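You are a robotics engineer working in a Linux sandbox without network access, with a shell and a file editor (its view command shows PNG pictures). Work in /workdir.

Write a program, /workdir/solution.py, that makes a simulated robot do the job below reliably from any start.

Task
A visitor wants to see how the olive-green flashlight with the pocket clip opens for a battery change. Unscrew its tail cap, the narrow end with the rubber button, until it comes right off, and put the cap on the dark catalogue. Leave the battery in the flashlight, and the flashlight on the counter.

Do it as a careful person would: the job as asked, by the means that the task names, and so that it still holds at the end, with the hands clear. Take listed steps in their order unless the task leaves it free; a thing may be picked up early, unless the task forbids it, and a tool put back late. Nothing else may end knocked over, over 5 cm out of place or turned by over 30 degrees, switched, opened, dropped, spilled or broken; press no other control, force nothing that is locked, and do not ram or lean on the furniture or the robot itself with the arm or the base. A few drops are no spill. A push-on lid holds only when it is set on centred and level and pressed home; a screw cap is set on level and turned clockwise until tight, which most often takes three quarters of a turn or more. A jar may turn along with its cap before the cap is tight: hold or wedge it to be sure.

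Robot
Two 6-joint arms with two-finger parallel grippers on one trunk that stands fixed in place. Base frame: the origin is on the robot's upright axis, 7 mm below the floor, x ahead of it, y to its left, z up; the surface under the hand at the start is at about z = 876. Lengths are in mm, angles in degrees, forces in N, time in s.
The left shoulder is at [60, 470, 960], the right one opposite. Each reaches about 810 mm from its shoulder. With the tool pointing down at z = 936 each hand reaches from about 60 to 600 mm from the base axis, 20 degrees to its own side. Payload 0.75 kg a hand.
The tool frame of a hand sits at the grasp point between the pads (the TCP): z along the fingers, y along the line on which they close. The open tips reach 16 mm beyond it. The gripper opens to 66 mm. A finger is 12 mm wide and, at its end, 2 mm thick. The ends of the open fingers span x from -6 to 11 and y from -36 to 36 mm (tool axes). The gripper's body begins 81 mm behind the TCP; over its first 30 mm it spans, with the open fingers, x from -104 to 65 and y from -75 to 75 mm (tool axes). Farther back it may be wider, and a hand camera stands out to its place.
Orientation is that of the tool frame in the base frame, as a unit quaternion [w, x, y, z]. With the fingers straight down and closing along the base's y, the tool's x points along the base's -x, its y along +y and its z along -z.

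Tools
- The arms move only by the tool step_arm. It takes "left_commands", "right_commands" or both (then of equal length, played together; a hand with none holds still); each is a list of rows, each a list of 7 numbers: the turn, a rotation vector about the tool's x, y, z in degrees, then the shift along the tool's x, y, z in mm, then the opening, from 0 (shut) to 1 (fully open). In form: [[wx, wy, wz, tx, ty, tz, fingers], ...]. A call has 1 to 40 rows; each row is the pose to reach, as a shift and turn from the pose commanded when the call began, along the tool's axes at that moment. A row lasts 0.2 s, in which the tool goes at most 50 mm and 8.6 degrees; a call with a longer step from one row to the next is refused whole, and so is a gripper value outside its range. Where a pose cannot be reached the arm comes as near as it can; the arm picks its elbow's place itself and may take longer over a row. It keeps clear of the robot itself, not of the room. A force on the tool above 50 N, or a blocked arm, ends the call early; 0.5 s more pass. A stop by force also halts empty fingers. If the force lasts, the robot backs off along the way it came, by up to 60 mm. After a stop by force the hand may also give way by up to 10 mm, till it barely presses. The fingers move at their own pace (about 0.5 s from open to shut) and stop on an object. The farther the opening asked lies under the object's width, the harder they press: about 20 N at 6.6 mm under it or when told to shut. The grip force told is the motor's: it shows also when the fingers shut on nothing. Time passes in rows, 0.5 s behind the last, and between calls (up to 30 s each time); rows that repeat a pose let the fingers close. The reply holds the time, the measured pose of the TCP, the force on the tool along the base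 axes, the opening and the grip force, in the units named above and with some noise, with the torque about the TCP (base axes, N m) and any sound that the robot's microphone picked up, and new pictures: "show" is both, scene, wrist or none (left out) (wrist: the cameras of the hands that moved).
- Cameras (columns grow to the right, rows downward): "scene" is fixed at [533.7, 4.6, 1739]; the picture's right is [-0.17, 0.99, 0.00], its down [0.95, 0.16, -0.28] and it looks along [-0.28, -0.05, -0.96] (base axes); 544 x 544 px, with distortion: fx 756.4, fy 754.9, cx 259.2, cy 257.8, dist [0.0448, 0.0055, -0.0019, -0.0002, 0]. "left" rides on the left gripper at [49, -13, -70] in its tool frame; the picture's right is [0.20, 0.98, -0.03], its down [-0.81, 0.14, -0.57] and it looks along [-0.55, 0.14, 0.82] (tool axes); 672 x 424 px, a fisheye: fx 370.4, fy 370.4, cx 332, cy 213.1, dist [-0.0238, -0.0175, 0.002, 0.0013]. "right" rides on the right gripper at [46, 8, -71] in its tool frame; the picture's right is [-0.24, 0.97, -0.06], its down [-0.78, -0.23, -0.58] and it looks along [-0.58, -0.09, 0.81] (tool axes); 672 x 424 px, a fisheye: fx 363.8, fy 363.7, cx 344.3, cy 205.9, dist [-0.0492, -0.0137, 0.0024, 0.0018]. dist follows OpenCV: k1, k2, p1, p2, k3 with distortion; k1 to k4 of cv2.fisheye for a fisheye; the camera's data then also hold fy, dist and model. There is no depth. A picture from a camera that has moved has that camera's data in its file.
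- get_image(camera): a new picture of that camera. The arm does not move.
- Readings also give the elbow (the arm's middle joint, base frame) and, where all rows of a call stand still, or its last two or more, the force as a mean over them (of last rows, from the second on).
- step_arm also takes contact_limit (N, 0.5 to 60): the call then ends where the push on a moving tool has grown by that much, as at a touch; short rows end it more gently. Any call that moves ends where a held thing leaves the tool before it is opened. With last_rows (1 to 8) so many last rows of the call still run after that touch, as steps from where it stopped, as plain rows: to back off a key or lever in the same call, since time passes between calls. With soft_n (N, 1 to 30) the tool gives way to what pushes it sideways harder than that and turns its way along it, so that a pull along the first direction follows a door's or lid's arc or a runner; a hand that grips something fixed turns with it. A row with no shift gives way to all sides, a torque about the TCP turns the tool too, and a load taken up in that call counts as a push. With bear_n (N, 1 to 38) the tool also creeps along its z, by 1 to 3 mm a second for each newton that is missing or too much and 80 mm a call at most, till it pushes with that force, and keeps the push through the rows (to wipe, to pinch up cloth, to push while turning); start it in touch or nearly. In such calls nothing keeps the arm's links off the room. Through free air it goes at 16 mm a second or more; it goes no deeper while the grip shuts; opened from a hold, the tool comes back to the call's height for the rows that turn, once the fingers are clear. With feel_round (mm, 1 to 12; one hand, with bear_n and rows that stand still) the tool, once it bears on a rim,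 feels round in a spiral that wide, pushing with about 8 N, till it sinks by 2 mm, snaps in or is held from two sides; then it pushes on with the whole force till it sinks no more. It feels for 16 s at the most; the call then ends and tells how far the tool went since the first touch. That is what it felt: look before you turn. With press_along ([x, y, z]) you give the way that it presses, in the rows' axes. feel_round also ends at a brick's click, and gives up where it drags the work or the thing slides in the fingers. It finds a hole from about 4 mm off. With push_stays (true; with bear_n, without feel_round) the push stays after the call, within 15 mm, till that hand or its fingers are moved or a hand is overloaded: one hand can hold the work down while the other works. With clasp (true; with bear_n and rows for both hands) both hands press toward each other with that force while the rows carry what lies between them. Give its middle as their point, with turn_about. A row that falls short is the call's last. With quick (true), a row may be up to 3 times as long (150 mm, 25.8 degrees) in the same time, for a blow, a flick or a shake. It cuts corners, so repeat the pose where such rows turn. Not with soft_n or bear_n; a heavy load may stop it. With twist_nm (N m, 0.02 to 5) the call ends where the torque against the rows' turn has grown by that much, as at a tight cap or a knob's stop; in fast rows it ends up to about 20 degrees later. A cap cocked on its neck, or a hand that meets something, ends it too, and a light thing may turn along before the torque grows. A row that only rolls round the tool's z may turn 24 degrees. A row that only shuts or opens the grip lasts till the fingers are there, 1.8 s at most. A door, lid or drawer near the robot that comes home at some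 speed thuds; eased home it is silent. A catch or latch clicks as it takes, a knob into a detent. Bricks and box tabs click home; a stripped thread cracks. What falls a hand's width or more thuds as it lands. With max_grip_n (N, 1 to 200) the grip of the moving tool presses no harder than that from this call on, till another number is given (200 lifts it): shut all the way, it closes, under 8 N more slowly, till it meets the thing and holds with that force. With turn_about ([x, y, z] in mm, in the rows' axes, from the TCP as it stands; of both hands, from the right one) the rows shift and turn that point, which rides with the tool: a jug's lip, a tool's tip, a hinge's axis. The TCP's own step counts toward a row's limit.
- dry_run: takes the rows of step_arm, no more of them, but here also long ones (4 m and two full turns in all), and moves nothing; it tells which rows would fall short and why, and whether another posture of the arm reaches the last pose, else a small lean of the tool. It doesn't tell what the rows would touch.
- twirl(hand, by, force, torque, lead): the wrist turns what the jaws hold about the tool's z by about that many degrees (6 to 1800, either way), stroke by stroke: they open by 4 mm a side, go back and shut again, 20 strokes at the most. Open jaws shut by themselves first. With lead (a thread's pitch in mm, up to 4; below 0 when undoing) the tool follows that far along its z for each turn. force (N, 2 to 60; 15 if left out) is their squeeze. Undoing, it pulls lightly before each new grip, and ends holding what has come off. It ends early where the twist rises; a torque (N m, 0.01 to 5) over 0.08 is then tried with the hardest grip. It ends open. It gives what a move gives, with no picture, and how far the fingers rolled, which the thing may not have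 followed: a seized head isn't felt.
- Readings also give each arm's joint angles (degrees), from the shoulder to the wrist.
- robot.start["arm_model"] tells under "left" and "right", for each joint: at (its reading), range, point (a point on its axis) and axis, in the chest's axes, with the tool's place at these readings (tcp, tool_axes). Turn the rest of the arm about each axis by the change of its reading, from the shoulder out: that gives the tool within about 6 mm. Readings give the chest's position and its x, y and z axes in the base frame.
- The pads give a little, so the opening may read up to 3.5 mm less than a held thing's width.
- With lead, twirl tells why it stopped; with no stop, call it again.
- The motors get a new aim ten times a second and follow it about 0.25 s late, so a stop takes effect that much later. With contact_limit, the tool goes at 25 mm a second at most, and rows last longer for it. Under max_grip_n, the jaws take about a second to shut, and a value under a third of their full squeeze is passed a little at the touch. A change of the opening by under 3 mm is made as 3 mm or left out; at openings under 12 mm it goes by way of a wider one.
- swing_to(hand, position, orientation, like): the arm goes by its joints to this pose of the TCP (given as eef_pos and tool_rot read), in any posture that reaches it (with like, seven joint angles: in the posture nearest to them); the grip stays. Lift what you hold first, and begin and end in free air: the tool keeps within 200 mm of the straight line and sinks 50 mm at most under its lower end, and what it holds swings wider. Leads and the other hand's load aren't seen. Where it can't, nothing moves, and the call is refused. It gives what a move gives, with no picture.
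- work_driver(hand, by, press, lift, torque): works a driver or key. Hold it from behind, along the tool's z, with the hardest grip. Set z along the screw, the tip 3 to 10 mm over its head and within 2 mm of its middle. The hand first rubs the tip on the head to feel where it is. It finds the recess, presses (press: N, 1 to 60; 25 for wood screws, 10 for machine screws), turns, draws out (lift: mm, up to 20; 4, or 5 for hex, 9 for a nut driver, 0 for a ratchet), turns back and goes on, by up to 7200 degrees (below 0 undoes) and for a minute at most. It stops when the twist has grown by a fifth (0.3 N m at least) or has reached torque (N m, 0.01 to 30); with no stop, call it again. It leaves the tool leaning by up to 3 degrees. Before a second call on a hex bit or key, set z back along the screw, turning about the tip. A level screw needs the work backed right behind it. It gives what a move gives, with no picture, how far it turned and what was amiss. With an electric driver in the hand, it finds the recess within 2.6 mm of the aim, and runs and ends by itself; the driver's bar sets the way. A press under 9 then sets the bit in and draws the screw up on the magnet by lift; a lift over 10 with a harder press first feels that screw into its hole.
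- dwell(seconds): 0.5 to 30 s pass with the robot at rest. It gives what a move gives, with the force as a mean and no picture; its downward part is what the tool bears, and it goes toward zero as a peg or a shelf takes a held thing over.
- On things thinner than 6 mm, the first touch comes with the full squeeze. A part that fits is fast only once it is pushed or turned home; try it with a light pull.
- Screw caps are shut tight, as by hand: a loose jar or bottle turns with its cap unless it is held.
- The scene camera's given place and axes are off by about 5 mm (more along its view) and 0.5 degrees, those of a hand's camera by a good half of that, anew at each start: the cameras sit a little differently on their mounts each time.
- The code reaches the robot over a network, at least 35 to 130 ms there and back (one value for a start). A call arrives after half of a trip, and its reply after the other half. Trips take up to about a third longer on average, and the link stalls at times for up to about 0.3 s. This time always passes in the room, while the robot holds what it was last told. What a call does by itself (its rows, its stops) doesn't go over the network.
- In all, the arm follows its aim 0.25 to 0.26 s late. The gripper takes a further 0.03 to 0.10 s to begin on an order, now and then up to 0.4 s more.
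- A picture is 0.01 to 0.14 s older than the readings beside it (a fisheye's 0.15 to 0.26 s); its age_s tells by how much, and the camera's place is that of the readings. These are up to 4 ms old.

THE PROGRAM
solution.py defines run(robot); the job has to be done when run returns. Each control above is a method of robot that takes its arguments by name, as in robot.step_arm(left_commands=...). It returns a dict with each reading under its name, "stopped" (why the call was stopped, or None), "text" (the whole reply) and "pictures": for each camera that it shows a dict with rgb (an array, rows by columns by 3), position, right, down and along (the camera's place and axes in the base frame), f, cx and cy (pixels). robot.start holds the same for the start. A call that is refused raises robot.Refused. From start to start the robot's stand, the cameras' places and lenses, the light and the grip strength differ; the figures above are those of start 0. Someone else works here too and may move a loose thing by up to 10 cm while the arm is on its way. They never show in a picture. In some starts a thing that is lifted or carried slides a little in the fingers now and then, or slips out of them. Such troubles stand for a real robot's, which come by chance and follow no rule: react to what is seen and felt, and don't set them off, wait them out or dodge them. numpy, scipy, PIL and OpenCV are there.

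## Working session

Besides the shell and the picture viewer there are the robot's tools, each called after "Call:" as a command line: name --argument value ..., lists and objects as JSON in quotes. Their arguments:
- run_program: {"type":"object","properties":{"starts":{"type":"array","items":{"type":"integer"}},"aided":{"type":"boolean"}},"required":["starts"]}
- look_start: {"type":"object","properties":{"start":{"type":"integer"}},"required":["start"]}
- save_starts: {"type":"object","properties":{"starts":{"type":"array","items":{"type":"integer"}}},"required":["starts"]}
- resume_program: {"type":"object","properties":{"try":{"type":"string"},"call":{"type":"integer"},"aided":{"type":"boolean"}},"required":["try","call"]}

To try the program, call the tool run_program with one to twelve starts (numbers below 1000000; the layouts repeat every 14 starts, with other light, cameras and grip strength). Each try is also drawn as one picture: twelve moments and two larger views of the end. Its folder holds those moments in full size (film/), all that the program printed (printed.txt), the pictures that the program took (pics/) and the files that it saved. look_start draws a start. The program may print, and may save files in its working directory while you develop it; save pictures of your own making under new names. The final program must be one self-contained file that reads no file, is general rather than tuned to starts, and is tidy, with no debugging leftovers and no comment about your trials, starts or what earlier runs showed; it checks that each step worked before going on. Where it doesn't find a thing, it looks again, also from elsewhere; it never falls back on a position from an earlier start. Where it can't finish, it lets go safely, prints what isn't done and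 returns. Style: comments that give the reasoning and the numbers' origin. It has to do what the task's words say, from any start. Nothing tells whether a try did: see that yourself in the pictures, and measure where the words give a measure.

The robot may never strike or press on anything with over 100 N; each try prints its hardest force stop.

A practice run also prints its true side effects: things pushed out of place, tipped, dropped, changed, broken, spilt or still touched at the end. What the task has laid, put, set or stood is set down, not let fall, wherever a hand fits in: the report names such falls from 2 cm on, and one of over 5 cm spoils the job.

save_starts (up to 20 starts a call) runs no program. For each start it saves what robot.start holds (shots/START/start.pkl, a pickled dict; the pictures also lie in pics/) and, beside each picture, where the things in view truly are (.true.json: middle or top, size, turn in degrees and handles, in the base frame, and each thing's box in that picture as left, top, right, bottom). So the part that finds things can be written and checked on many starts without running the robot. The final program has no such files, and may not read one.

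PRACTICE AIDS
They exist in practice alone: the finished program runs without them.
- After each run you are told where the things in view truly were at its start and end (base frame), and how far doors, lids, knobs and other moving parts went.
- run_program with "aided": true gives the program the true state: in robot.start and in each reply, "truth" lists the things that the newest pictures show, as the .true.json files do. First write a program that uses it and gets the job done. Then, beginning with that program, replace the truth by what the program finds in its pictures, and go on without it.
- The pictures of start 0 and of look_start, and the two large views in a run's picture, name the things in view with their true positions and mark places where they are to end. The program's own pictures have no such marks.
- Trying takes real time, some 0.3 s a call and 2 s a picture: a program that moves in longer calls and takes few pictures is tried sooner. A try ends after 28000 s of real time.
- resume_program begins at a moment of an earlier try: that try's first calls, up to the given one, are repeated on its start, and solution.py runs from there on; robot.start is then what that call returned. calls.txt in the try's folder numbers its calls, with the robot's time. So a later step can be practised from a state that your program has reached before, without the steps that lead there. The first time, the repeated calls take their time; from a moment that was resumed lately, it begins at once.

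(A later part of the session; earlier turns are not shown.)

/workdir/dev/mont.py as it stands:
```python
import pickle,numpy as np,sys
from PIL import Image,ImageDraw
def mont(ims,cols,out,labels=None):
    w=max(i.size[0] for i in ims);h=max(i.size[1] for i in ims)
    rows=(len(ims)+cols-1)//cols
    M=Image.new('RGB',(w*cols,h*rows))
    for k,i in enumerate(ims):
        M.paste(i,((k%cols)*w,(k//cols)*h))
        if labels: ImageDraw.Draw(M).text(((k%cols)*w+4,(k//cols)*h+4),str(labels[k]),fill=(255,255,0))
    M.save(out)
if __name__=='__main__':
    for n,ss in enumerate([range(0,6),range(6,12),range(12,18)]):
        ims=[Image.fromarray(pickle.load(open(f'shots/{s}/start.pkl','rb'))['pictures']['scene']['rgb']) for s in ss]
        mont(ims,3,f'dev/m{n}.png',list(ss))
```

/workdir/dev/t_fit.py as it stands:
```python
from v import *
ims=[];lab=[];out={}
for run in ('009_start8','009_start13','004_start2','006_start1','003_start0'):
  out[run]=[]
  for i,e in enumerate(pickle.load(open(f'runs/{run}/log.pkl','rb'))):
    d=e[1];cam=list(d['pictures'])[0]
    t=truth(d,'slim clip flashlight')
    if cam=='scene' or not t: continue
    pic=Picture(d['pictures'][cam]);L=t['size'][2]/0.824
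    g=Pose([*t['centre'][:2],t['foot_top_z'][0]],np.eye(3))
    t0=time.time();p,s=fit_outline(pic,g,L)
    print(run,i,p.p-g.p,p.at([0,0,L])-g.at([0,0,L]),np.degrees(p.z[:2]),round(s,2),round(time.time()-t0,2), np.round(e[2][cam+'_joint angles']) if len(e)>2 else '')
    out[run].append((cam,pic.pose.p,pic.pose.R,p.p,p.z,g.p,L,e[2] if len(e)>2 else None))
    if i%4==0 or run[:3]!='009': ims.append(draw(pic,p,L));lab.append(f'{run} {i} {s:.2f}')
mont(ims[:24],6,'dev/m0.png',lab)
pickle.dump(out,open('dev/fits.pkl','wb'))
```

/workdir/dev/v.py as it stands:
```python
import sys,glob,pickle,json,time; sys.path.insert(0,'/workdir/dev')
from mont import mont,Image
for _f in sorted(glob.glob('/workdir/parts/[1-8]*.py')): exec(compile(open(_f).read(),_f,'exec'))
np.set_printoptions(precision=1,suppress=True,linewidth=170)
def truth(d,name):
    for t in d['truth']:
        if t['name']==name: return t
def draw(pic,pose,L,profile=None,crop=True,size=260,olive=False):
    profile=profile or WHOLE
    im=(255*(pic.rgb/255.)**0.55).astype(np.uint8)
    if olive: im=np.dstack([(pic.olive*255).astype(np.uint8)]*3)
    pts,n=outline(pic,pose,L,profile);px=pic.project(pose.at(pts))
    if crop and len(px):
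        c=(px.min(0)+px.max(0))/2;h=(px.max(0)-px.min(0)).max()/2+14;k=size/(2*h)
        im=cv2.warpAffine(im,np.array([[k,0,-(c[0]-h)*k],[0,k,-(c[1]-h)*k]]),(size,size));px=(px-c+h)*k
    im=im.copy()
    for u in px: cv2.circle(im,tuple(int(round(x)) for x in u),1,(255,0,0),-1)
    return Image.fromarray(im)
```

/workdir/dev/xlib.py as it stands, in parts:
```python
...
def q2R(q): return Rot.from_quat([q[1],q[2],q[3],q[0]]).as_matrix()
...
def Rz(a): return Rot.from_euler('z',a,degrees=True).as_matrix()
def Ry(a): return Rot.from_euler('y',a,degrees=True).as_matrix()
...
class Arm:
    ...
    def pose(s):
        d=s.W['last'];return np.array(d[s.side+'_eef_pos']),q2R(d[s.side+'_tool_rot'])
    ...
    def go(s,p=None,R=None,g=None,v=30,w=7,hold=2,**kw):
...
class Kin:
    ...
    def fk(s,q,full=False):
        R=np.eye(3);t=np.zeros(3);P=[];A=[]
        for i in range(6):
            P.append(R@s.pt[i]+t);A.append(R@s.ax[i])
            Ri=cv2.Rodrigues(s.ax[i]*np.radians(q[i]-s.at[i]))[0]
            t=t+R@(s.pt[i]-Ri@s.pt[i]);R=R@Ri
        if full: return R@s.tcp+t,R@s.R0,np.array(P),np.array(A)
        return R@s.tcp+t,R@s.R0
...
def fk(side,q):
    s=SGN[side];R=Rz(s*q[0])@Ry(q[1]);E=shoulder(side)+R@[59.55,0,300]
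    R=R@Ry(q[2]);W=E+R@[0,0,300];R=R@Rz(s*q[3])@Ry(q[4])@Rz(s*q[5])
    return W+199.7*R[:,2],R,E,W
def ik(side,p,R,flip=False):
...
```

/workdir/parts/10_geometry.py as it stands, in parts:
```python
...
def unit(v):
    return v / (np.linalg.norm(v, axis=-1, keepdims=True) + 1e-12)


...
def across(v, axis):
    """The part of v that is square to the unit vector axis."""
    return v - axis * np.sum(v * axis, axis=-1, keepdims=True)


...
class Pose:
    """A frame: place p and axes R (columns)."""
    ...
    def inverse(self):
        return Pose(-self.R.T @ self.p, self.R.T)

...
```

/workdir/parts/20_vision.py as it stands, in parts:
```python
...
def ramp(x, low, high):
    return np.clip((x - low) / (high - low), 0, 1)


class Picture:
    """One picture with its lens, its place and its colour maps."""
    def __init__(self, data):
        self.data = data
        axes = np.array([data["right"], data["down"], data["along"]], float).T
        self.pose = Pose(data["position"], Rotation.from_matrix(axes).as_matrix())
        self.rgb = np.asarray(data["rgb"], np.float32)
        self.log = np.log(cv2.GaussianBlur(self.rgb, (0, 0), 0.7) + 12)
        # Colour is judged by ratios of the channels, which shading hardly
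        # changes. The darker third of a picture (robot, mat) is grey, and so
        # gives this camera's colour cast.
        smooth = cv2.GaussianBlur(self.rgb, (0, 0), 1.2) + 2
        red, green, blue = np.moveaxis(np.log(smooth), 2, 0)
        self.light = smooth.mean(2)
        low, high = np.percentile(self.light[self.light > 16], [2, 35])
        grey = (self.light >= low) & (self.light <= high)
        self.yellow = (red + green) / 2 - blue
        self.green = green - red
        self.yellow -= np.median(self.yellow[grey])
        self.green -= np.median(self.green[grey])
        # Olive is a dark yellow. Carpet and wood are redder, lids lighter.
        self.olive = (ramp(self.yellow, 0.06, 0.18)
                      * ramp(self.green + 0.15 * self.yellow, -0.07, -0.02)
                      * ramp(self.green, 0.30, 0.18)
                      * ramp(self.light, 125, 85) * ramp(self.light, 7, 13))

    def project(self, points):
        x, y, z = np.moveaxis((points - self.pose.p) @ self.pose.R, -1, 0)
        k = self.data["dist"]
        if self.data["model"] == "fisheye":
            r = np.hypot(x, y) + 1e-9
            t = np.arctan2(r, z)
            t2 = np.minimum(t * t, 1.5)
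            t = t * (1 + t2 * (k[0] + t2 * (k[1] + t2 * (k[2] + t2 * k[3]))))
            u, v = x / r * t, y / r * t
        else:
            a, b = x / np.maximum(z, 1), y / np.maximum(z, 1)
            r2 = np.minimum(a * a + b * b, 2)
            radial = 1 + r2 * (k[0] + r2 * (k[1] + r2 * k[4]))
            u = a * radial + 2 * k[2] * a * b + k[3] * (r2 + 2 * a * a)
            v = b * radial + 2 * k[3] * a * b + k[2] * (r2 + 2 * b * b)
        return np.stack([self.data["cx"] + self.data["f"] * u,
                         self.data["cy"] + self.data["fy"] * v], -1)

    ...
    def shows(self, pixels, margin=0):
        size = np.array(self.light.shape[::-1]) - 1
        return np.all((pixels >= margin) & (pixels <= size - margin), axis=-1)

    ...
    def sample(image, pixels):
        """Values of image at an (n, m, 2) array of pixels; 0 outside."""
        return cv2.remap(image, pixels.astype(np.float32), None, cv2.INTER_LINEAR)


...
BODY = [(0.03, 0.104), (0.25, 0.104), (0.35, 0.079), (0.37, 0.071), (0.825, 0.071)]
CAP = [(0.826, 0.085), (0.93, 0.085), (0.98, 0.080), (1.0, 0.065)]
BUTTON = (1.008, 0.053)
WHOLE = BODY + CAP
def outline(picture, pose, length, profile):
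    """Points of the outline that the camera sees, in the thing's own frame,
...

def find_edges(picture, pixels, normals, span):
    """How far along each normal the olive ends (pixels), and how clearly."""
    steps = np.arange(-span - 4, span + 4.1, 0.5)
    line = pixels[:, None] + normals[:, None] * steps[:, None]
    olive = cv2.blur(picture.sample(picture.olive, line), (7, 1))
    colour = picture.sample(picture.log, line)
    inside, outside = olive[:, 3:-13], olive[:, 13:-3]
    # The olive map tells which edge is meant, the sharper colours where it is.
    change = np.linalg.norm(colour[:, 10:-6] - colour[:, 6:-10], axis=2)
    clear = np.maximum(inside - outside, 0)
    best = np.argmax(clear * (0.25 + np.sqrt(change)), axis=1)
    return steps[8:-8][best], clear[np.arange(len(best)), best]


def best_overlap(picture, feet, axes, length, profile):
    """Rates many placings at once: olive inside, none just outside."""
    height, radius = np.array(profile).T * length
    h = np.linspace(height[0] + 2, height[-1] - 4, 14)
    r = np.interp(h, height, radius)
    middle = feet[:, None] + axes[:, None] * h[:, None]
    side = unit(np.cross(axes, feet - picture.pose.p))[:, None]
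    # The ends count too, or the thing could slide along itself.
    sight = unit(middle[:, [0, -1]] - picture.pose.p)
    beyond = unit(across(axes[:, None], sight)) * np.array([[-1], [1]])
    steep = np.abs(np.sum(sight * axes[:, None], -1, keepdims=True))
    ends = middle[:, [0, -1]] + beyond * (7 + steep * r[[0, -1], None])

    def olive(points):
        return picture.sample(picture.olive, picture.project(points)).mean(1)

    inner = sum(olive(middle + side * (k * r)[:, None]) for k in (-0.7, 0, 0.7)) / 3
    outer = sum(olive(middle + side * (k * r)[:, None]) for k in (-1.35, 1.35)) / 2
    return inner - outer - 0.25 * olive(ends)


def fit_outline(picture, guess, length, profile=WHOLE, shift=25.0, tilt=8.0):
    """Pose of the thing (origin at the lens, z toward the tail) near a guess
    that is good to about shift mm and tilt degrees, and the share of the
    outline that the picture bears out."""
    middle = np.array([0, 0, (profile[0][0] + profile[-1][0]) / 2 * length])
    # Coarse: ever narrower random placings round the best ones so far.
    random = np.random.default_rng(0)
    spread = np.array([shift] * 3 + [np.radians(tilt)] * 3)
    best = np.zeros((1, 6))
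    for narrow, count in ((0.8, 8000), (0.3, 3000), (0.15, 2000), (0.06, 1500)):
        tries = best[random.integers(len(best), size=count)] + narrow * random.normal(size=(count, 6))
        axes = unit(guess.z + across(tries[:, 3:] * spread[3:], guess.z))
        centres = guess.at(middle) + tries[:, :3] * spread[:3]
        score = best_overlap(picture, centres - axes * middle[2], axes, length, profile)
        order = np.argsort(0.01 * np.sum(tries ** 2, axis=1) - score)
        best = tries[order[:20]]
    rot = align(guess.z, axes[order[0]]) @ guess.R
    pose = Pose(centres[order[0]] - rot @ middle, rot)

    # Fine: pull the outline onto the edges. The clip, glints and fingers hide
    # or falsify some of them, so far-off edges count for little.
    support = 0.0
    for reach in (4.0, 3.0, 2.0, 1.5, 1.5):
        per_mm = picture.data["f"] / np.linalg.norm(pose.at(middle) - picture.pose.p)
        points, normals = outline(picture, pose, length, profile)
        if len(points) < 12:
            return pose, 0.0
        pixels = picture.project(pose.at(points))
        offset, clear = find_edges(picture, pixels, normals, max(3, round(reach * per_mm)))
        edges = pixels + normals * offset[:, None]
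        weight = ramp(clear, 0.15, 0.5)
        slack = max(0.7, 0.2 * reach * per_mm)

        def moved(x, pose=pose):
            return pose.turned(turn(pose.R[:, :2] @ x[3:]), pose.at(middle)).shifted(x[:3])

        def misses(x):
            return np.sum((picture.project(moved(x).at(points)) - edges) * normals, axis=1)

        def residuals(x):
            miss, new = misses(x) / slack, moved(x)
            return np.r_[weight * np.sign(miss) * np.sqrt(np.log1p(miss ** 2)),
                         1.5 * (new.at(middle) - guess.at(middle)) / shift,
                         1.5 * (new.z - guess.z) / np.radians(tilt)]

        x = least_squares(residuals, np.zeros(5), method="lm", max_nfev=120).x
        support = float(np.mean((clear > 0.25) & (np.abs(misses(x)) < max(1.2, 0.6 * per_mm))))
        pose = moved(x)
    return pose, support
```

View /workdir/dev/m0.png

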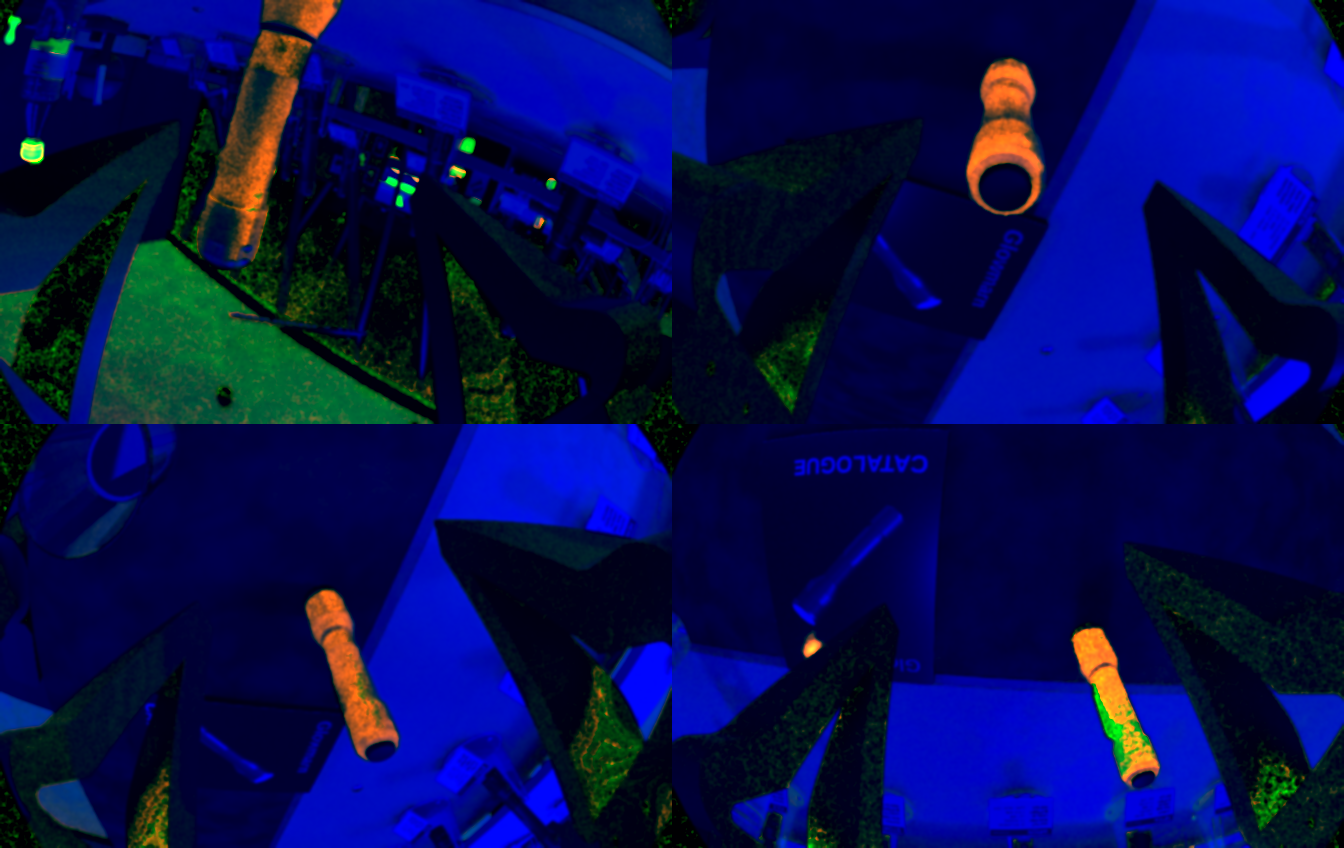

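```bash
cd /workdir && python3 - <<'E'
s=open('parts/20_vision.py').read()
i=s.index("        self.log = np.log");j=s.index("    def project(")
s=s[:i]+'''        # Colour is judged by ratios of the channels, which shading hardly changes.
        red, green, blue = np.moveaxis(cv2.GaussianBlur(np.log(self.rgb + 4), (0, 0), 1.0), 2, 0)
        self.light = cv2.GaussianBlur(self.rgb.mean(2), (0, 0), 0.7)
        tint = np.dstack([(red + green) / 2 - blue, green - red])
        # The commonest tint of the dim parts is that of the grey mat and robot,
        # and so gives this camera's colour cast.
        dim = tint[(self.light > 28) & (self.light < max(70, np.percentile(self.light, 30)))][::7]
        cast = np.array([np.percentile(dim[:, 0], 25), np.median(dim[:, 1])])
        for _ in range(8):
            cast = np.average(dim, axis=0, weights=np.exp(-np.sum((dim - cast) ** 2, 1) / 0.005))
        self.yellow, self.green = np.moveaxis(tint - np.float32(cast), 2, 0).copy()
        # Olive is a dark yellow. Carpet and wood are redder, lids lighter, and
        # in near black the tint is only noise.
        self.olive = (ramp(self.yellow, 0.05, 0.13)
                      * ramp(self.green + 0.3 * self.yellow, -0.035, 0.005)
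                      * ramp(self.green, 0.25, 0.15)
                      * ramp(self.light, 125, 85) * ramp(self.light, 11, 18))

'''+s[j:]
i=s.index("def find_edges");j=s.index("def fit_outline")
s=s[:i]+'''def find_edges(picture, pixels, normals, span):
    """How far along each normal the olive ends (pixels), and how clearly."""
    steps = np.arange(-span - 5, span + 5.1, 0.5)
    line = pixels[:, None] + normals[:, None] * steps[:, None]
    tangents = (normals[:, ::-1] * [1, -1])[:, None]
    olive, light, yellow = (sum(picture.sample(image, line + k * tangents) for k in (-1.5, 0, 1.5)) / 3
                            for image in (picture.olive, picture.light, picture.yellow))
    # The olive map tells which edge is meant, the sharper brightness where it is.
    olive = cv2.blur(olive, (9, 1))
    inside, outside = olive[:, 4:-16], olive[:, 16:-4]
    slope = np.hypot((light[:, 11:-7] - light[:, 7:-11]) / 50, (yellow[:, 11:-7] - yellow[:, 7:-11]) * 1.5)
    before, here, after = slope[:, :-2], slope[:, 1:-1], slope[:, 2:]
    clear = ((here >= before) & (here > after)) * ramp(here, 0.02, 0.14) \\
        * (0.2 + 0.8 * ramp(inside - outside, 0, 0.5)) * (1 - outside)
    steps = steps[10:-10]
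    best = np.arange(len(pixels)), np.argmax(clear * here ** 0.2 * np.exp(-(steps / span) ** 2), axis=1)
    fine = 0.25 * (after[best] - before[best]) / (2 * here[best] - before[best] - after[best] + 1e-6)
    return steps[best[1]] + np.clip(fine, -0.25, 0.25), clear[best]


def overlap(picture, feet, axes, length, profile):
    """Rates many placings at once: the olive that each covers, less the other
    colours that it covers, and all that it covers (as solid angles)."""
    height, radius = np.array(profile).T * length
    slices = 16
    thick = (height[-1] - height[0]) / slices
    h = np.r_[height[0] + thick * (np.arange(slices) + 0.5), height[0], height[-1]]
    r = np.interp(np.minimum(h, height[-1] - 3), height, radius)
    middle = feet[:, None] + axes[:, None] * h[:, None]
    sight = middle - picture.pose.p
    far = np.linalg.norm(sight, axis=2)
    steep = -np.sum(sight * axes[:, None], 2) / far
    side = unit(np.cross(axes, sight[:, 0]))[:, None] * r[:, None]
    out = unit(across(sight[:, 0], axes))[:, None] * (r[-2:] * [-1, 1])[:, None] * np.sign(steep[:, -2:, None])

    def gain(points):
        # Fingers and glints may hide olive, so other colours count less.
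        pixels = picture.project(points)
        return 1.6 * picture.sample(picture.olive, pixels) - 0.6 * picture.shows(pixels)

    # A strip along the axis, and half a disc at each end.
    area = np.c_[2 * r[:-2] * thick * np.sqrt(1 - steep[:, :-2] ** 2),
                 np.pi / 2 * r[-2:] ** 2 * np.abs(steep[:, -2:])] / far ** 2
    strip = sum(gain((middle + k * side)[:, :-2]) for k in (-0.88, -0.44, 0, 0.44, 0.88)) / 5
    ends = sum(gain(middle[:, -2:] + a * side[:, -2:] + b * out)
               for a, b in ((-0.8, 0.3), (0, 0.85), (0.8, 0.3))) / 3
    score = np.sum(area * np.c_[strip, ends], axis=1)
    if profile[-1] == CAP[-1]:
        button = np.pi * (BUTTON[1] * length / far[:, -1]) ** 2 * np.maximum(steep[:, -1], 0)
        score -= 1.5 * button * gain(middle[:, -1:] + axes[:, None])[:, 0]
    return score, area.sum(1)


'''+s[j:]
s=s.replace('''        score = best_overlap(picture, centres - axes * middle[2], axes, length, profile)
        order = np.argsort(0.01 * np.sum(tries ** 2, axis=1) - score)''','''        score = overlap(picture, centres - axes * middle[2], axes, length, profile)[0]
        order = np.argsort(0.01 * np.sum(tries ** 2, axis=1) - score / size)''')
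s=s.replace('''    best = np.zeros((1, 6))
''','''    best = np.zeros((1, 6))
    size = overlap(picture, guess.p[None], guess.z[None], length, profile)[1]
''')
s=s.replace("weight = ramp(clear, 0.15, 0.5)","weight = np.sqrt(clear)").replace("(clear > 0.25)","(clear > 0.3)")
open('parts/20_vision.py','w').write(s)
E
python3 dev/t_fit.py | cut -c1-90 | awk 'NR%2==0 || NR>32'
```

```text
009_start8 1 [ -6.1 -21.2  12.6] [-17.2 -19.3  12.2] [-4.3  0.8] 0.82 0.16 [-105.    5.   
009_start8 3 [-10.7 -14.7   5. ] [-16.7  -8.4   4.8] [-2.3  2.5] 0.66 0.21 [-88.   6.   0.
009_start8 5 [-12.2  -9.2   6. ] [-14.7  -3.9   5.9] [-1.  2.] 0.76 0.17 [-81. -23.   0.  
009_start8 7 [-13.   -7.8   4.1] [-15.8  -2.3   3.9] [-1.1  2.1] 0.8 0.19 [-88. -34.   0. 
009_start8 9 [-8.9 -0.6  4.5] [-8.9  5.8  4.4] [0.  2.5] 0.78 0.16 [-70. -10.   0.  76.  -
009_start8 11 [-0.5  4.8  4.8] [ 2.2 10.3  4.7] [1.  2.2] 0.76 0.17 [-61.  -1.   0.  67.  
009_start8 13 [6.1 3.5 2.3] [5.7 6.6 2.2] [-0.2  1.2] 0.67 0.17 [-60.  -2.   0.  69.  -1. 
009_start8 15 [10.7 -4.2  4.9] [14.4 -4.3  4.9] [ 1.4 -0.1] 0.78 0.16 [-66.  22.   0.  38.
009_start13 1 [  4.4 -12.4  -7.5] [ 6.9 -9.7 -7.6] [1.1 1.2] 0.79 0.17 [  25.   41.    0. 
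009_start13 3 [  6.3 -20.2  -3.2] [  5.3 -20.5  -3.3] [-0.4 -0.1] 0.76 0.16 [ 26.  32.   0
009_start13 5 [  3.8 -13.7 -12.7] [  3.5  -6.  -13. ] [-0.1  3.4] 0.74 0.15 [ 32.  10.   0
009_start13 7 [  6.9 -16.1  -6.1] [  2.4 -13.1  -6.2] [-2.   1.3] 0.7 0.17 [ 34.  27.   0.
009_start13 9 [  8.4 -13.7  -9.4] [ 4.7 -8.9 -9.6] [-1.6  2.1] 0.81 0.16 [ 36.  12.   0.  
009_start13 11 [  7.4 -19.9  -2.5] [  3.3 -13.5  -2.8] [-1.8  2.8] 0.74 0.16 [ 40.  35.   
009_start13 13 [  5.8 -16.1  -0.7] [ 2.  -9.  -0.9] [-1.7  3.1] 0.86 0.15 [44. 36.  0. 40.
009_start13 15 [  0.8 -13.7  -4.5] [-3.2 -7.1 -4.8] [-1.7  2.9] 0.8 0.16 [43. 14.  0. 71. 
004_start2 0 [ 15.1 -15.8   8.4] [ 9.  -8.6  8.1] [-2.4  2.8] 0.94 0.16 [-81.  12.   0.  4
004_start2 1 [-14.6  -3.8  43.7] [-29.8  -4.2  42.9] [-6.  -0.2] 0.08 0.19 [-81.   6.   0.
004_start2 2 [ 15.4 -10.8   5. ] [ 7.8 -3.1  4.6] [-3.  3.] 0.79 0.19 [ -81.    6.    0.  
004_start2 3 [-2.5 20.4 66.3] [-8.1 45.1 64.1] [-2.2  9.7] 0.03 0.2 [ -81.    6.    0.   7
004_start2 4 [-27.5 -13.8  60.3] [-39.8 -10.   59.8] [-4.8  1.5] 0.03 0.18 [-81.   6.   0.
004_start2 5 [ 15.2 -13.8   4.8] [ 8.2 -6.3  4.5] [-2.7  2.9] 0.79 0.16 [-81.   4.   0.  7
006_start1 0 [4.9 6.4 5.2] [-8.3  5.9  4.5] [-5.8 -0.2] 0.78 0.16 [40. 19.  0. 66.  0. 56.
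006_start1 1 [-5.1  1.2 -1.2] [-11.6  -6.6  -1.6] [-2.9 -3.4] 0.6 0.18 [40. 19.  0. 92.  0
006_start1 2 [-23.5   9.4  -0.1] [-11.2 -15.1  -3. ] [  5.4 -10.7] 0.73 0.21 [ 40.  22.   
006_start1 3 [-21.    6.6  -2.1] [-15.1 -11.1  -3.4] [ 2.6 -7.8] 0.74 0.16 [ 40.  29.   0.
006_start1 5 [-25.9  12.5 -30.8] [-12.7 -10.3 -33.5] [  5.8 -10. ] 0.4 0.18 [ 40.  29.   0
006_start1 6 [-23.8   7.7   0.1] [ -9.7 -14.9  -2.6] [ 6.1 -9.9] 0.63 0.17 [ 40.  29.   0.
003_start0 0 [ 7.5 -2.5  4.8] [ 1.4 -0.3  4.6] [-2.6  0.9] 0.74 0.16 
003_start0 1 [ 5.1 -2.3  6.3] [-3.  -0.6  6. ] [-3.5  0.7] 0.72 0.16 
003_start0 2 [ 4.6 -0.2  3.4] [-2.   2.5  3.2] [-2.9  1.2] 0.65 0.15 
003_start0 3 [4.2 0.7 3.4] [-2.7  2.6  3.2] [-3.   0.8] 0.73 0.15 
003_start0 4 [-14.1 -11.4 -37.3] [-17.4 -24.8 -38. ] [-1.5 -5.9] 0.19 0.32 
003_start0 5 [ -3.    1.3 -36.6] [-32.4 -14.  -40.9] [-13.   -6.7] 0.23 0.19 
003_start0 6 [10.5 -1.   5.2] [-5.4  0.   4.3] [-7.   0.4] 0.45 0.18 
003_start0 7 [ 5.5 -0.   3.2] [-1.2  2.5  3. ] [-3.   1.1] 0.69 0.16 
```

View /workdir/dev/m0.png

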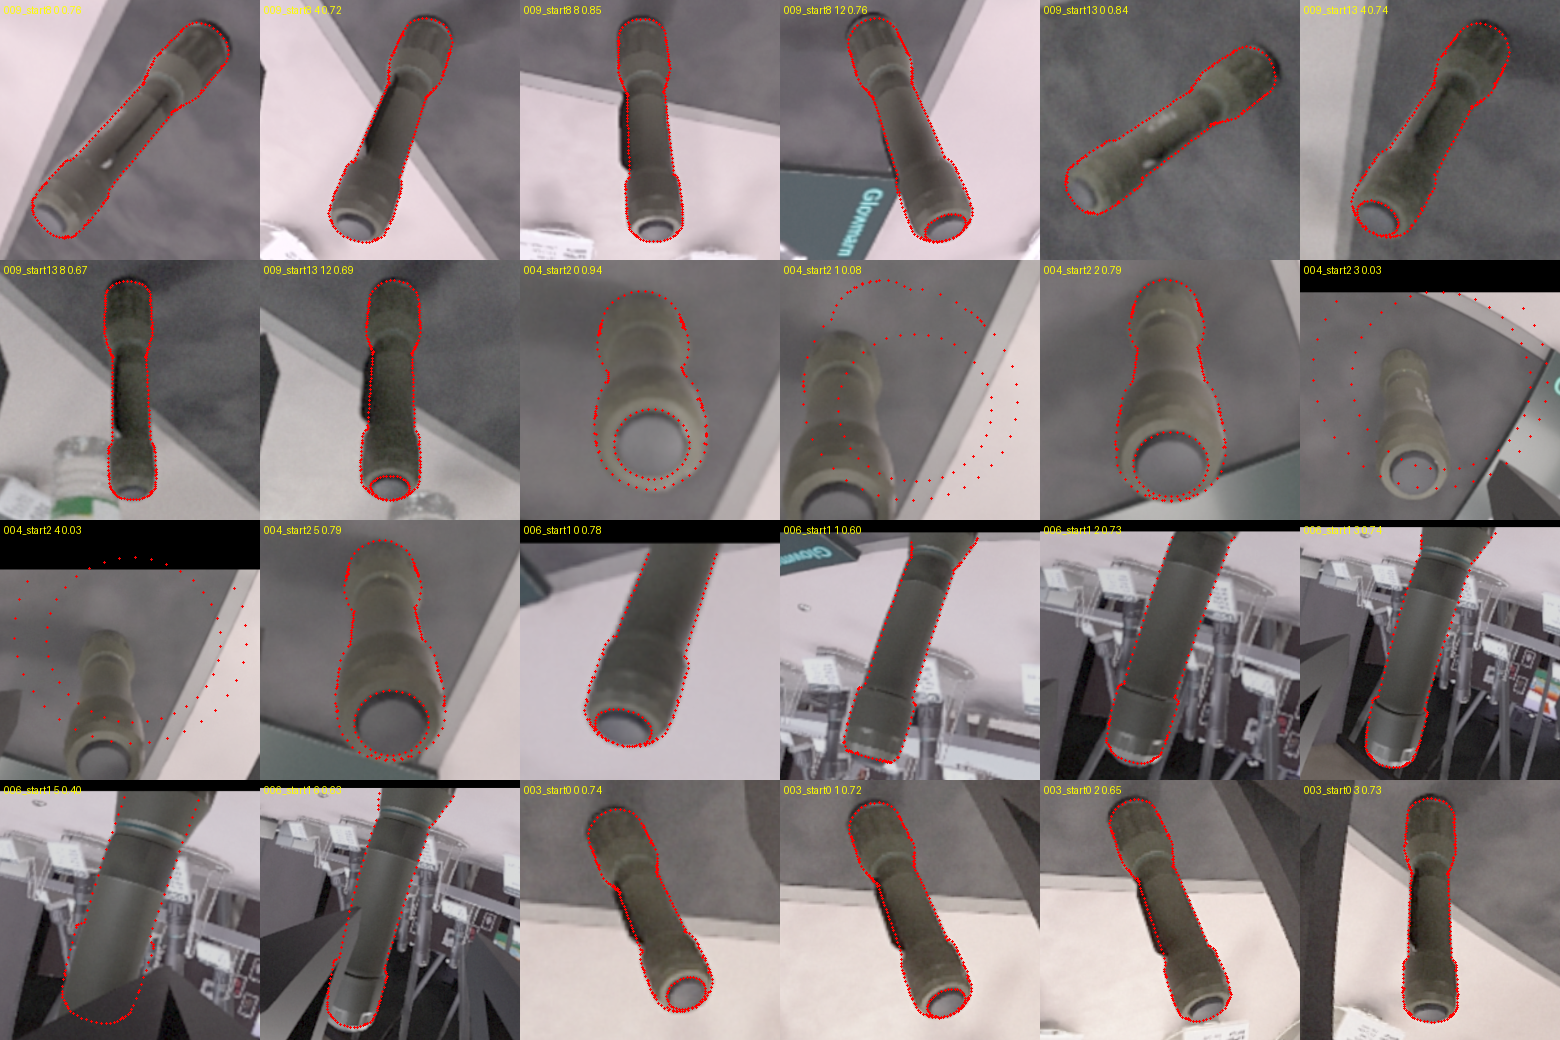

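```bash
cd /workdir && python3 - <<'E'
s=open('parts/20_vision.py').read()
s=s.replace('''        score = overlap(picture, centres - axes * middle[2], axes, length, profile)[0]
        order = np.argsort(0.01 * np.sum(tries ** 2, axis=1) - score / size)''','''        score, area = overlap(picture, centres - axes * middle[2], axes, length, profile)
        order = np.argsort(0.008 * np.sum(tries ** 2, axis=1) - score / (0.7 * size + 0.3 * area))''')
open('parts/20_vision.py','w').write(s)
E
cat > dev/t_prof.py <<'E'
import v
from v import *
np.set_printoptions(precision=4)
V=[]
for run in ('009_start8','009_start13','004_start2','006_start1','003_start0'):
  for i,e in enumerate(pickle.load(open(f'runs/{run}/log.pkl','rb'))):
    d=e[1];cam=list(d['pictures'])[0];t=truth(d,'slim clip flashlight')
    if cam=='scene' or not t: continue
    pic=Picture(d['pictures'][cam]);L=t['size'][2]/0.824
    p,s=fit_outline(pic,Pose([*t['centre'][:2],t['foot_top_z'][0]],np.eye(3)),L)
    if s>.58: V.append([pic,p,L])
print(len(V))
def calib(V,iters=5):
  prof=np.array(WHOLE);but=np.array(BUTTON);n=len(prof)
  for it in range(iters):
    P=[tuple(x) for x in prof];v.CAP[:]=P[-len(v.CAP):];v.BUTTON=tuple(but)
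    H=np.zeros((2*n+3,)*2);b=np.zeros(2*n+3);S=[]
    for k,(pic,p,L) in enumerate(V):
        p,s=fit_outline(pic,p,L,P,10,5);V[k][1]=p;S.append(s)
        pts,nr=outline(pic,p,L,P);px=pic.project(p.at(pts));per=pic.data['f']/np.linalg.norm(p.at([0,0,L/2])-pic.pose.p)
        off,cl=find_edges(pic,px,nr,max(3,round(1.5*per)))
        w=cl/(1+(off/.8)**2)
        def col(dp): return np.sum((pic.project(p.at(pts+dp*1e-3))-px)*nr,1)*1e3
        isb=np.abs(pts[:,2]-but[0]*L)<1e-6;rad=unit(pts*[1,1,0])
        Jp=np.array([col(np.eye(3)[i]) for i in range(3)]+[col(np.cross(np.eye(3)[i],pts)/100) for i in range(2)]).T
        hat=[np.interp(pts[:,2]/L,prof[:,0],np.eye(n)[i])*~isb for i in range(n)]+[isb*1.]
        Jq=np.array([col(h[:,None]*dv*L) for h in hat for dv in (UP,rad)]+[np.ones(len(px))]).T
        A=Jp.T*w@Jp+1e-4*np.eye(5);Jq=Jq-Jp@np.linalg.solve(A,Jp.T*w@Jq)
        H+=Jq.T*w@Jq;b+=Jq.T@(w*off)
    reg=np.full(2*n+3,1/.003**2);reg[0]=reg[2*n-2]=1e12;reg[-1]=1
    k=len(BODY);reg[2*k-2]=reg[2*k]=1e12
    x=np.linalg.solve(H+np.diag(reg),b);prof+=x[:2*n].reshape(-1,2);but+=x[2*n:-1]
    print(np.mean(S),x[-1])
  print(prof.round(4).tolist(),but)
if __name__=='__main__': calib(V,7)
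E
python3 dev/t_prof.py
```

```text
46
0.7651710129232085 -0.19757626558990532
0.796010200259638 -0.08567453573837365
0.7965996700253212 -0.017875566062498904
0.7962070484175225 0.005854610514702573
0.7988189619647201 0.003376987036919791
0.7958674182598738 0.019748877518065092
0.7978864310018641 0.028647377554029452
[[0.03, 0.1058], [0.2604, 0.1063], [0.3544, 0.0816], [0.384, 0.0764], [0.825, 0.0738], [0.826, 0.0853], [0.9274, 0.0871], [0.9818, 0.0823], [1.0, 0.0713]] [1.0005 0.0549]
```

```bash
cd /workdir && python3 - <<'E'
import re
s=open('parts/20_vision.py').read()
s=re.sub(r"BODY = .*\nCAP = .*\nBUTTON = .*\n","""BODY = [(0.03, 0.106), (0.26, 0.106), (0.355, 0.082), (0.385, 0.076), (0.825, 0.074)]
CAP = [(0.826, 0.086), (0.927, 0.087), (0.982, 0.082), (1.0, 0.071)]
BUTTON = (1.001, 0.055)
""",s)
open('parts/20_vision.py','w').write(s)
s=open('dev/t_fit.py').read().replace("e[2] if len(e)>2 else None))","e[2] if len(e)>2 else None,s))")
open('dev/t_fit.py','w').write(s)
E
python3 dev/t_fit.py > /dev/null
cat > dev/t_err.py <<'E'
from v import *
import xlib
F=pickle.load(open('dev/fits.pkl','rb'))
for run in ('009_start8','009_start13','004_start2','006_start1'):
    V=[f for f in F[run] if f[-1]>.6]
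    def res(x,show=False):
        out=[]
        for side,cp,cR,p,z,gp,L,rd,s in V:
            q=np.array(rd[side+'_joint angles'])[[0,1,3,4,5,6]]
            T=Pose(*xlib.fk(side,q)[:2]);T2=Pose(*xlib.fk(side,q+x[:6])[:2])
            Tr=Pose(rd[side+'_eef_pos'],xlib.q2R(rd[side+'_tool_rot']))
            M=T2@Pose(x[6:9],np.eye(3))@Tr.inverse()
            c=M.at(cp+(p+z*L*.6-cp)*(1+x[9]/100));e=c-gp-[0,0,.6*L];ray=unit(c-cp)
            ea=e@ray;t=np.degrees((M.R@z)[:2])
            if show: print(q.round(0),across(e,ray),round(ea,1),t,np.round(T.p-Tr.p,1))
            out+=[*across(e,ray),ea/3,*t/1.]
        return np.r_[out,x[:6]/3,x[6:9]/3,x[9]/2]
    r=least_squares(res,np.zeros(10));print(run,r.x,np.sqrt(np.diag(np.linalg.inv(r.jac.T@r.jac))));res(r.x,True)
E
python3 dev/t_err.py
```

```text
009_start8 [ 0.6  0.2 -0.3 -0.3  1.4 -3.3 -5.4  1.4 -1.1  0.4] [0.2 0.3 0.4 0.2 0.4 0.7 1.5 1.2 2.1 1. ]
[-114.   -3.   75.   28.   92. -157.] [ 0.1 -0.5  0.1] -5.1 [-1.5  0.5] [-0.1 -0.2  0.1]
[-105.    5.   58.   17.  103. -148.] [ 0.1 -0.   0.1] -3.4 [-1.2  0.2] [0.  0.1 0. ]
[-102.    1.   64.    8.  108. -113.] [-0.2  0.1 -0.3] -0.3 [0.1 0.7] [-0.2  0.   0.2]
[-88.   6.  64.  -0. 113. -89.] [-0.2  0.3 -0.2] -1.2 [-0.2  0.6] [-0.1 -0.1 -0.2]
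[-84. -16.  87.  -6.  95. -77.] [-0.1  0.2 -0.2] 1.7 [0.7 0.1] [-0.3  0.  -0.3]
[-81. -23.  91.  -5. 100. -47.] [ 0.  -0.4  0.4] 2.0 [-0.   1.1] [ 0.2 -0.2 -0. ]
[-99. -33. 102.  13.  97. -44.] [ 0.   0.1 -0. ] 3.0 [ 0.7 -0.1] [-0.2  0.1  0.1]
[-88. -34. 102.   5.  95. -38.] [ 0.2 -0.2  0.5] 4.3 [ 0.7 -0.4] [-0.1  0.1  0.3]
[-86. -18.  86.   4. 106. -33.] [ 0.1  0.3 -0.2] 2.5 [ 0.7 -0.5] [ 0.1  0.  -0.3]
[-70. -10.  76.  -0. 114.   8.] [ 0.5  0.3 -0.3] 1.8 [ 0.3 -0.3] [0.3 0.1 0.1]
[-62.  -8.  79.  -3. 104.  44.] [-0.2  0.1 -0. ] -0.6 [0.7 0.3] [-0.  -0.1 -0.3]
[-61.  -1.  67.  -0. 112.  60.] [-0.4  0.6 -0.1] 0.2 [ 0.6 -0.1] [ 0.   0.2 -0. ]
[-58.  -7.  78.  -3.  96.  82.] [ 0.1 -0.1  0. ] -0.6 [0.5 0.2] [ 0.2 -0.3 -0.1]
[-60.  -2.  69.  -1. 101.  91.] [ 0.2  0.  -0.2] -1.1 [0.5 0.1] [ 0.1  0.2 -0. ]
[-60.   3.  69.  -6.  98. 108.] [-0.4 -0.   0.4] -2.3 [0.9 0. ] [-0.4 -0.   0.4]
[-66.  22.  38.  -2. 117. 126.] [-0.1  0.3  0.2] -2.8 [ 0.7 -0.5] [0.1 0.1 0.1]
009_start13 [-1.1 -0.6  0.5  3.4 -0.9 -2.7 -1.4  1.4 -0.4 -1.3] [0.2 0.3 0.3 0.2 0.2 0.8 1.4 1.2 2.3 1. ]
[  18.   37.   36.   23.   85. -142.] [0.3 0.7 0.7] -4.1 [ 0.5 -0.9] [-0.2  0.   0.7]
[  25.   41.   30.   13.   93. -107.] [0.2 0.5 0.6] -4.0 [ 0.3 -0.4] [-0.1  0.4  0.6]
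[ 24.  29.  53.  13.  84. -93.] [-0.2  0.1  0.1] -5.0 [-0.3 -1.9] [0.1 0.5 0.1]
[ 26.  32.  38.   7.  98. -80.] [0.1 0.1 0.1] -6.9 [-0.2 -0.7] [0.1 0.1 0. ]
[ 38.  32.  42.  -7.  92. -70.] [-0.2 -0.4 -0.4] -4.0 [ 0.  -0.1] [-0.6  0.2 -0.3]
[ 32.  10.  81.   7.  70. -43.] [-1.3  0.2 -0.9] 4.3 [0.7 2. ] [-0.1  0.3 -0.1]
[ 39.  22.  57.  -5.  89. -40.] [ 0.6 -1.2 -0.6] 3.0 [0.4 1.4] [ 0.  -0.4 -0.2]
[ 34.  27.  51.   4.  92. -40.] [0.6 0.2 0.5] 2.2 [0.6 1.5] [ 0.3 -0.2  0.6]
[ 32.  12.  77.   9.  76. -33.] [-0.4 -0.4 -0.8] 2.2 [0.3 1.4] [ 0.3 -0.3  0.1]
[ 36.  12.  76.   2.  76. -30.] [-0.6  0.2 -0.3] 2.7 [0.4 1.2] [-0.2 -0.1  0.5]
[ 36.  34.  35.   4. 104. -27.] [0.3 0.2 0.3] 2.0 [0.4 1.2] [-0.1 -0.  -0.1]
[ 40.  35.  34.  -2. 107. -18.] [0.4 0.1 0.3] 1.4 [0.4 1. ] [-0.1 -0.1 -0. ]
[ 41.  39.  31.  -0. 104.  -3.] [0.5 0.4 0.6] 0.7 [0.6 0.9] [-0.1 -0.  -0.4]
[44. 36. 40. -4. 99. -0.] [0.6 0.4 0.7] 0.5 [0.3 0.8] [-0.1  0.2 -0.3]
[40. 13. 78. 16. 62. 48.] [-0.1  0.7  0.1] 2.5 [0.8 0.7] [ 0.3  0.1 -0.6]
[43. 14. 71.  8. 67. 56.] [-0.1  0.6 -0. ] 3.1 [1.  0.8] [-0.4  0.2 -0.4]
004_start2 [-0.2 -1.   0.7 -2.8 -1.9  0.4 -0.6  0.6  1.9  1.7] [0.4 0.4 0.8 0.5 0.6 3.  1.  0.9 2.7 1.5]
[-81.  12.  45.   0. 123. -81.] [-0.5  0.4 -0.1] -1.5 [-0.1  0.2] [-0.4 -0.2  0.1]
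[ -81.    6.   70.   -0.  106. -171.] [-0.1  0.1 -0. ] -0.4 [-0.2  0.2] [-0.1  0.1  0.2]
[-81.   6.  70.  -0. 106. -81.] [ 0.2 -0.1  0.1] -0.2 [-0.   0.4] [ 0.  -0.   0.3]
[-81.   4.  70.  -0. 106. -81.] [ 0.4 -0.4  0.1] 0.3 [-0.1  0.5] [ 0.1 -0.2 -0.2]
006_start1 [-1.  -0.4  0.2  2.4 -0.6  2.2  2.2  0.2  2.6  0.2] [0.3 0.3 0.6 0.2 0.6 0.6 2.3 3.  2.4 1.2]
[40. 19. 66.  0. 56. -0.] [ 0.4 -0.2  0.5] 0.1 [-0.5  0.3] [-0.3 -0.3 -0.5]
[40. 19. 92.  0. 15. -0.] [-0.1 -0.3  0.2] -0.2 [ 0.7 -0.8] [-0.3 -0.  -0.5]
[ 40.  22. 102.   0. -14.   0.] [-0.6 -0.6 -1.8] 1.1 [-2.2  1.1] [-0.3 -0.1 -0.2]
[ 40.  29.  94.   1. -13.  -0.] [0.2 0.4 0.6] -2.4 [-0.1  0.1] [0.1 0.5 0.2]
[ 40.  29.  94.   0. -13.   0.] [0.3 0.5 0.7] 0.7 [ 3.3 -2. ] [ 0.5  0.2 -0. ]
```

```bash
cd /workdir
cat > dev/e6.py <<'E'
def run(robot):
    W={'last':robot.start}
    side='right'
    A=Arm(robot,side,W)
    np.set_printoptions(precision=2)
    def say(tag):
        d=W['last'];p,R=A.pose()
        print(f'{tag:16s}',(p-A.p).round(1),ik(side,p,R)-ik(side,A.p,A.R),np.round(d[side+'_wrist_force']))
    A.go([400,-200,1080],Rz(40)@Ry(155));say('go')
    for i in range(3): A.go(hold=5);say('hold')
    W['last']=robot.dwell(seconds=3);say('dwell')
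    for v,dp in ((10,[0,0,-30]),(3,[0,0,30]),(3,[0,0,-30]),(3,[23,19,0]),(3,[-23,-19,0]),(3,[-19,23,0]),(3,[19,-23,0])):
        A.go(A.p+dp,v=v,hold=0);say(f'{v} {dp}');A.go(hold=4);say('hold')
    for dz in (2,2,2,2,-2,-2,-2,-2):
        A.go(A.p+[0,0,dz]);say(f'{dz}')
    d=robot.dry_run(right_commands=[[0,0,0,0,0,0,1],[0,0,0,-500,0,0,1]]);print({k:v for k,v in d.items()})
E
cat dev/xlib.py dev/e6.py > solution.py
```

```text
(no output)
```

Call:
run_program --starts '[0]' --aided true

```text
start 0: the program ran to its end; ended at 49 s after 28 calls; force stops 0; side effects: none; picture: runs/010_start0/film.png
truly, at the start (base frame, mm): slim clip flashlight middle [490.0, -44.0, 929.0], turned -14.0 degrees; finch flashlight tail switch middle [490.0, -44.0, 1008.0], slid to -0.0 (shut 0.0, open 2.0); tail cap middle [490.0, -44.0, 995.0], turned -14.0 degrees; bound catalogue middle [437.0, -221.0, 880.0], turned -93.0 degrees; lid middle [502.0, -461.0, 1071.0], turned -103.0 degrees; water bottle middle [502.0, -461.0, 975.0], turned -103.0 degrees; lid middle [638.0, -369.0, 1071.0], turned -58.0 degrees; water bottle middle [638.0, -369.0, 975.0], turned -58.0 degrees
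truly, at the end (base frame, mm): slim clip flashlight middle [490.0, -44.0, 929.0], turned -14.0 degrees; bound catalogue middle [437.0, -221.0, 880.0], turned -93.0 degrees; finch flashlight tail switch middle [490.0, -44.0, 1008.0], slid to -0.0 (shut 0.0, open 2.0); tail cap middle [490.0, -44.0, 995.0], turned -14.0 degrees; finch flashlight pocket clip middle [487.0, -56.0, 956.0], turned to -0.0 degrees (shut 0.0, open 6.0); water bottle middle [502.0, -461.0, 975.0], turned -103.0 degrees; water bottle middle [638.0, -369.0, 975.0], turned -58.0 degrees; spec card middle [713.0, -242.0, 910.0], turned -90.0 degrees; spec card middle [708.0, -77.0, 910.0], turned -91.0 degrees; slim finned flashlight middle [779.0, -243.0, 979.0], turned -90.0 degrees; slim fluted flashlight middle [768.0, -72.0, 964.0], turned -91.0 degrees; tail cap middle [791.0, -73.0, 1022.0], turned -91.0 degrees; spec card middle [716.0, 85.0, 910.0], turned -92.0 degrees
truly, parts that move: finch flashlight tail switch slides from 0 (shut) to 2 (open) mm: -0 at the start, -0 to -0 on the way, -0 at the end; finch flashlight pocket clip turns from 0 (shut) to 6 (open) degrees: -0 at the start, -0 to -0 on the way, -0 at the end
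rm is stretched; short by 335.0 mm and 0.0 degrees; no clear posture reaches the last pose from here)', 'truth': [{'name': 'slim clip flashlight', 'centre': [490.0, -44.0, 929.0], 'size': [28.0, 28.0, 107.0], 'yaw': -14.0, 'tilt': 0, 'foot_top_z': [876.0, 983.0]}, {'name': 'bound catalogue', 'centre': [437.0, -221.0, 880.0], 'size': [132.0, 188.0, 9.0], 'yaw': -93.0, 'tilt': 0, 'foot_top_z': [876.0, 884.0]}, {'name': 'finch flashlight tail switch', 'centre': [490.0, -44.0, 1008.0], 'handles': [[490.0, -44.0, 1010.0]], 'moves': 'slides', 'axis': [0.0, 0.0, -1.0], 'now': -0.0, 'shut_open': [0.0, 2.0]}, {'name': 'tail cap', 'centre': [490.0, -44.0, 995.0], 'size': [23.0, 23.0, 22.0], 'yaw': -14.0, 'tilt': 0, 'foot_top_z': [983.0, 1006.0]}, {'name': 'lid', 'centre': [502.0, -461.0, 1071.0], 'size': [29.0, 29.0, 12.0], 'yaw': -103.0, 'tilt': 0, 'foot_top_z': [1065.0, 1077.0]}, {'name': 'lid', 'centre': [638.0, -369.0, 1071.0], 'size': [29.0, 29.0, 12.0], 'yaw': -58.0, 'tilt': 0, 'foot_top_z': [1065.0, 1077.0]}, {'name': 'water bottle', 'centre': [502.0, -461.0, 975.0], 'size': [59.0, 59.0, 198.0], 'yaw': -103.0, 'tilt': 0, 'foot_top_z': [876.0, 1074.0]}, {'name': 'water bottle', 'centre': [638.0, -369.0, 975.0], 'size': [59.0, 59.0, 198.0], 'yaw': -58.0, 'tilt': 0, 'foot_top_z': [876.0, 1074.0]}, {'name': 'spec card', 'centre': [713.0, -242.0, 910.0], 'size': [69.0, 44.0, 1.0], 'yaw': -90.0, 'tilt': 50, 'foot_top_z': [893.0, 927.0]}, {'name': 'spec card', 'centre': [708.0, -77.0, 910.0], 'size': [69.0, 44.0, 1.0], 'yaw': -91.0, 'tilt': 50, 'foot_top_z': [893.0, 927.0]}, {'name': 'slim finned flashlight', 'centre': [779.0, -243.0, 979.0], 'size': [26.0, 26.0, 131.0], 'yaw': -90.0, 'tilt': 21, 'foot_top_z': [912.0, 1045.0]}, {'name': 'spec card', 'centre': [717.0, -398.0, 910.0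], 'size': [69.0, 44.0, 1.0], 'yaw': -89.0, 'tilt': 50, 'foot_top_z': [893.0, 927.0]}, {'name': 'slim fluted flashlight', 'centre': [768.0, -72.0, 964.0], 'size': [26.0, 26.0, 101.0], 'yaw': -91.0, 'tilt': 21, 'foot_top_z': [912.0, 1015.0]}, {'name': 'tail cap', 'centre': [806.0, -243.0, 1051.0], 'size': [23.0, 23.0, 22.0], 'yaw': -90.0, 'tilt': 21, 'foot_top_z': [1036.0, 1066.0]}, {'name': 'tail cap', 'centre': [791.0, -73.0, 1022.0], 'size': [23.0, 23.0, 22.0], 'yaw': -91.0, 'tilt': 21, 'foot_top_z': [1007.0, 1036.0]}, {'name': 'short plain flashlight', 'centre': [771.0, -405.0, 965.0], 'size': [28.0, 28.0, 99.0], 'yaw': -89.0, 'tilt': 12, 'foot_top_z': [914.0, 1017.0]}], 'pictures': {}}
```

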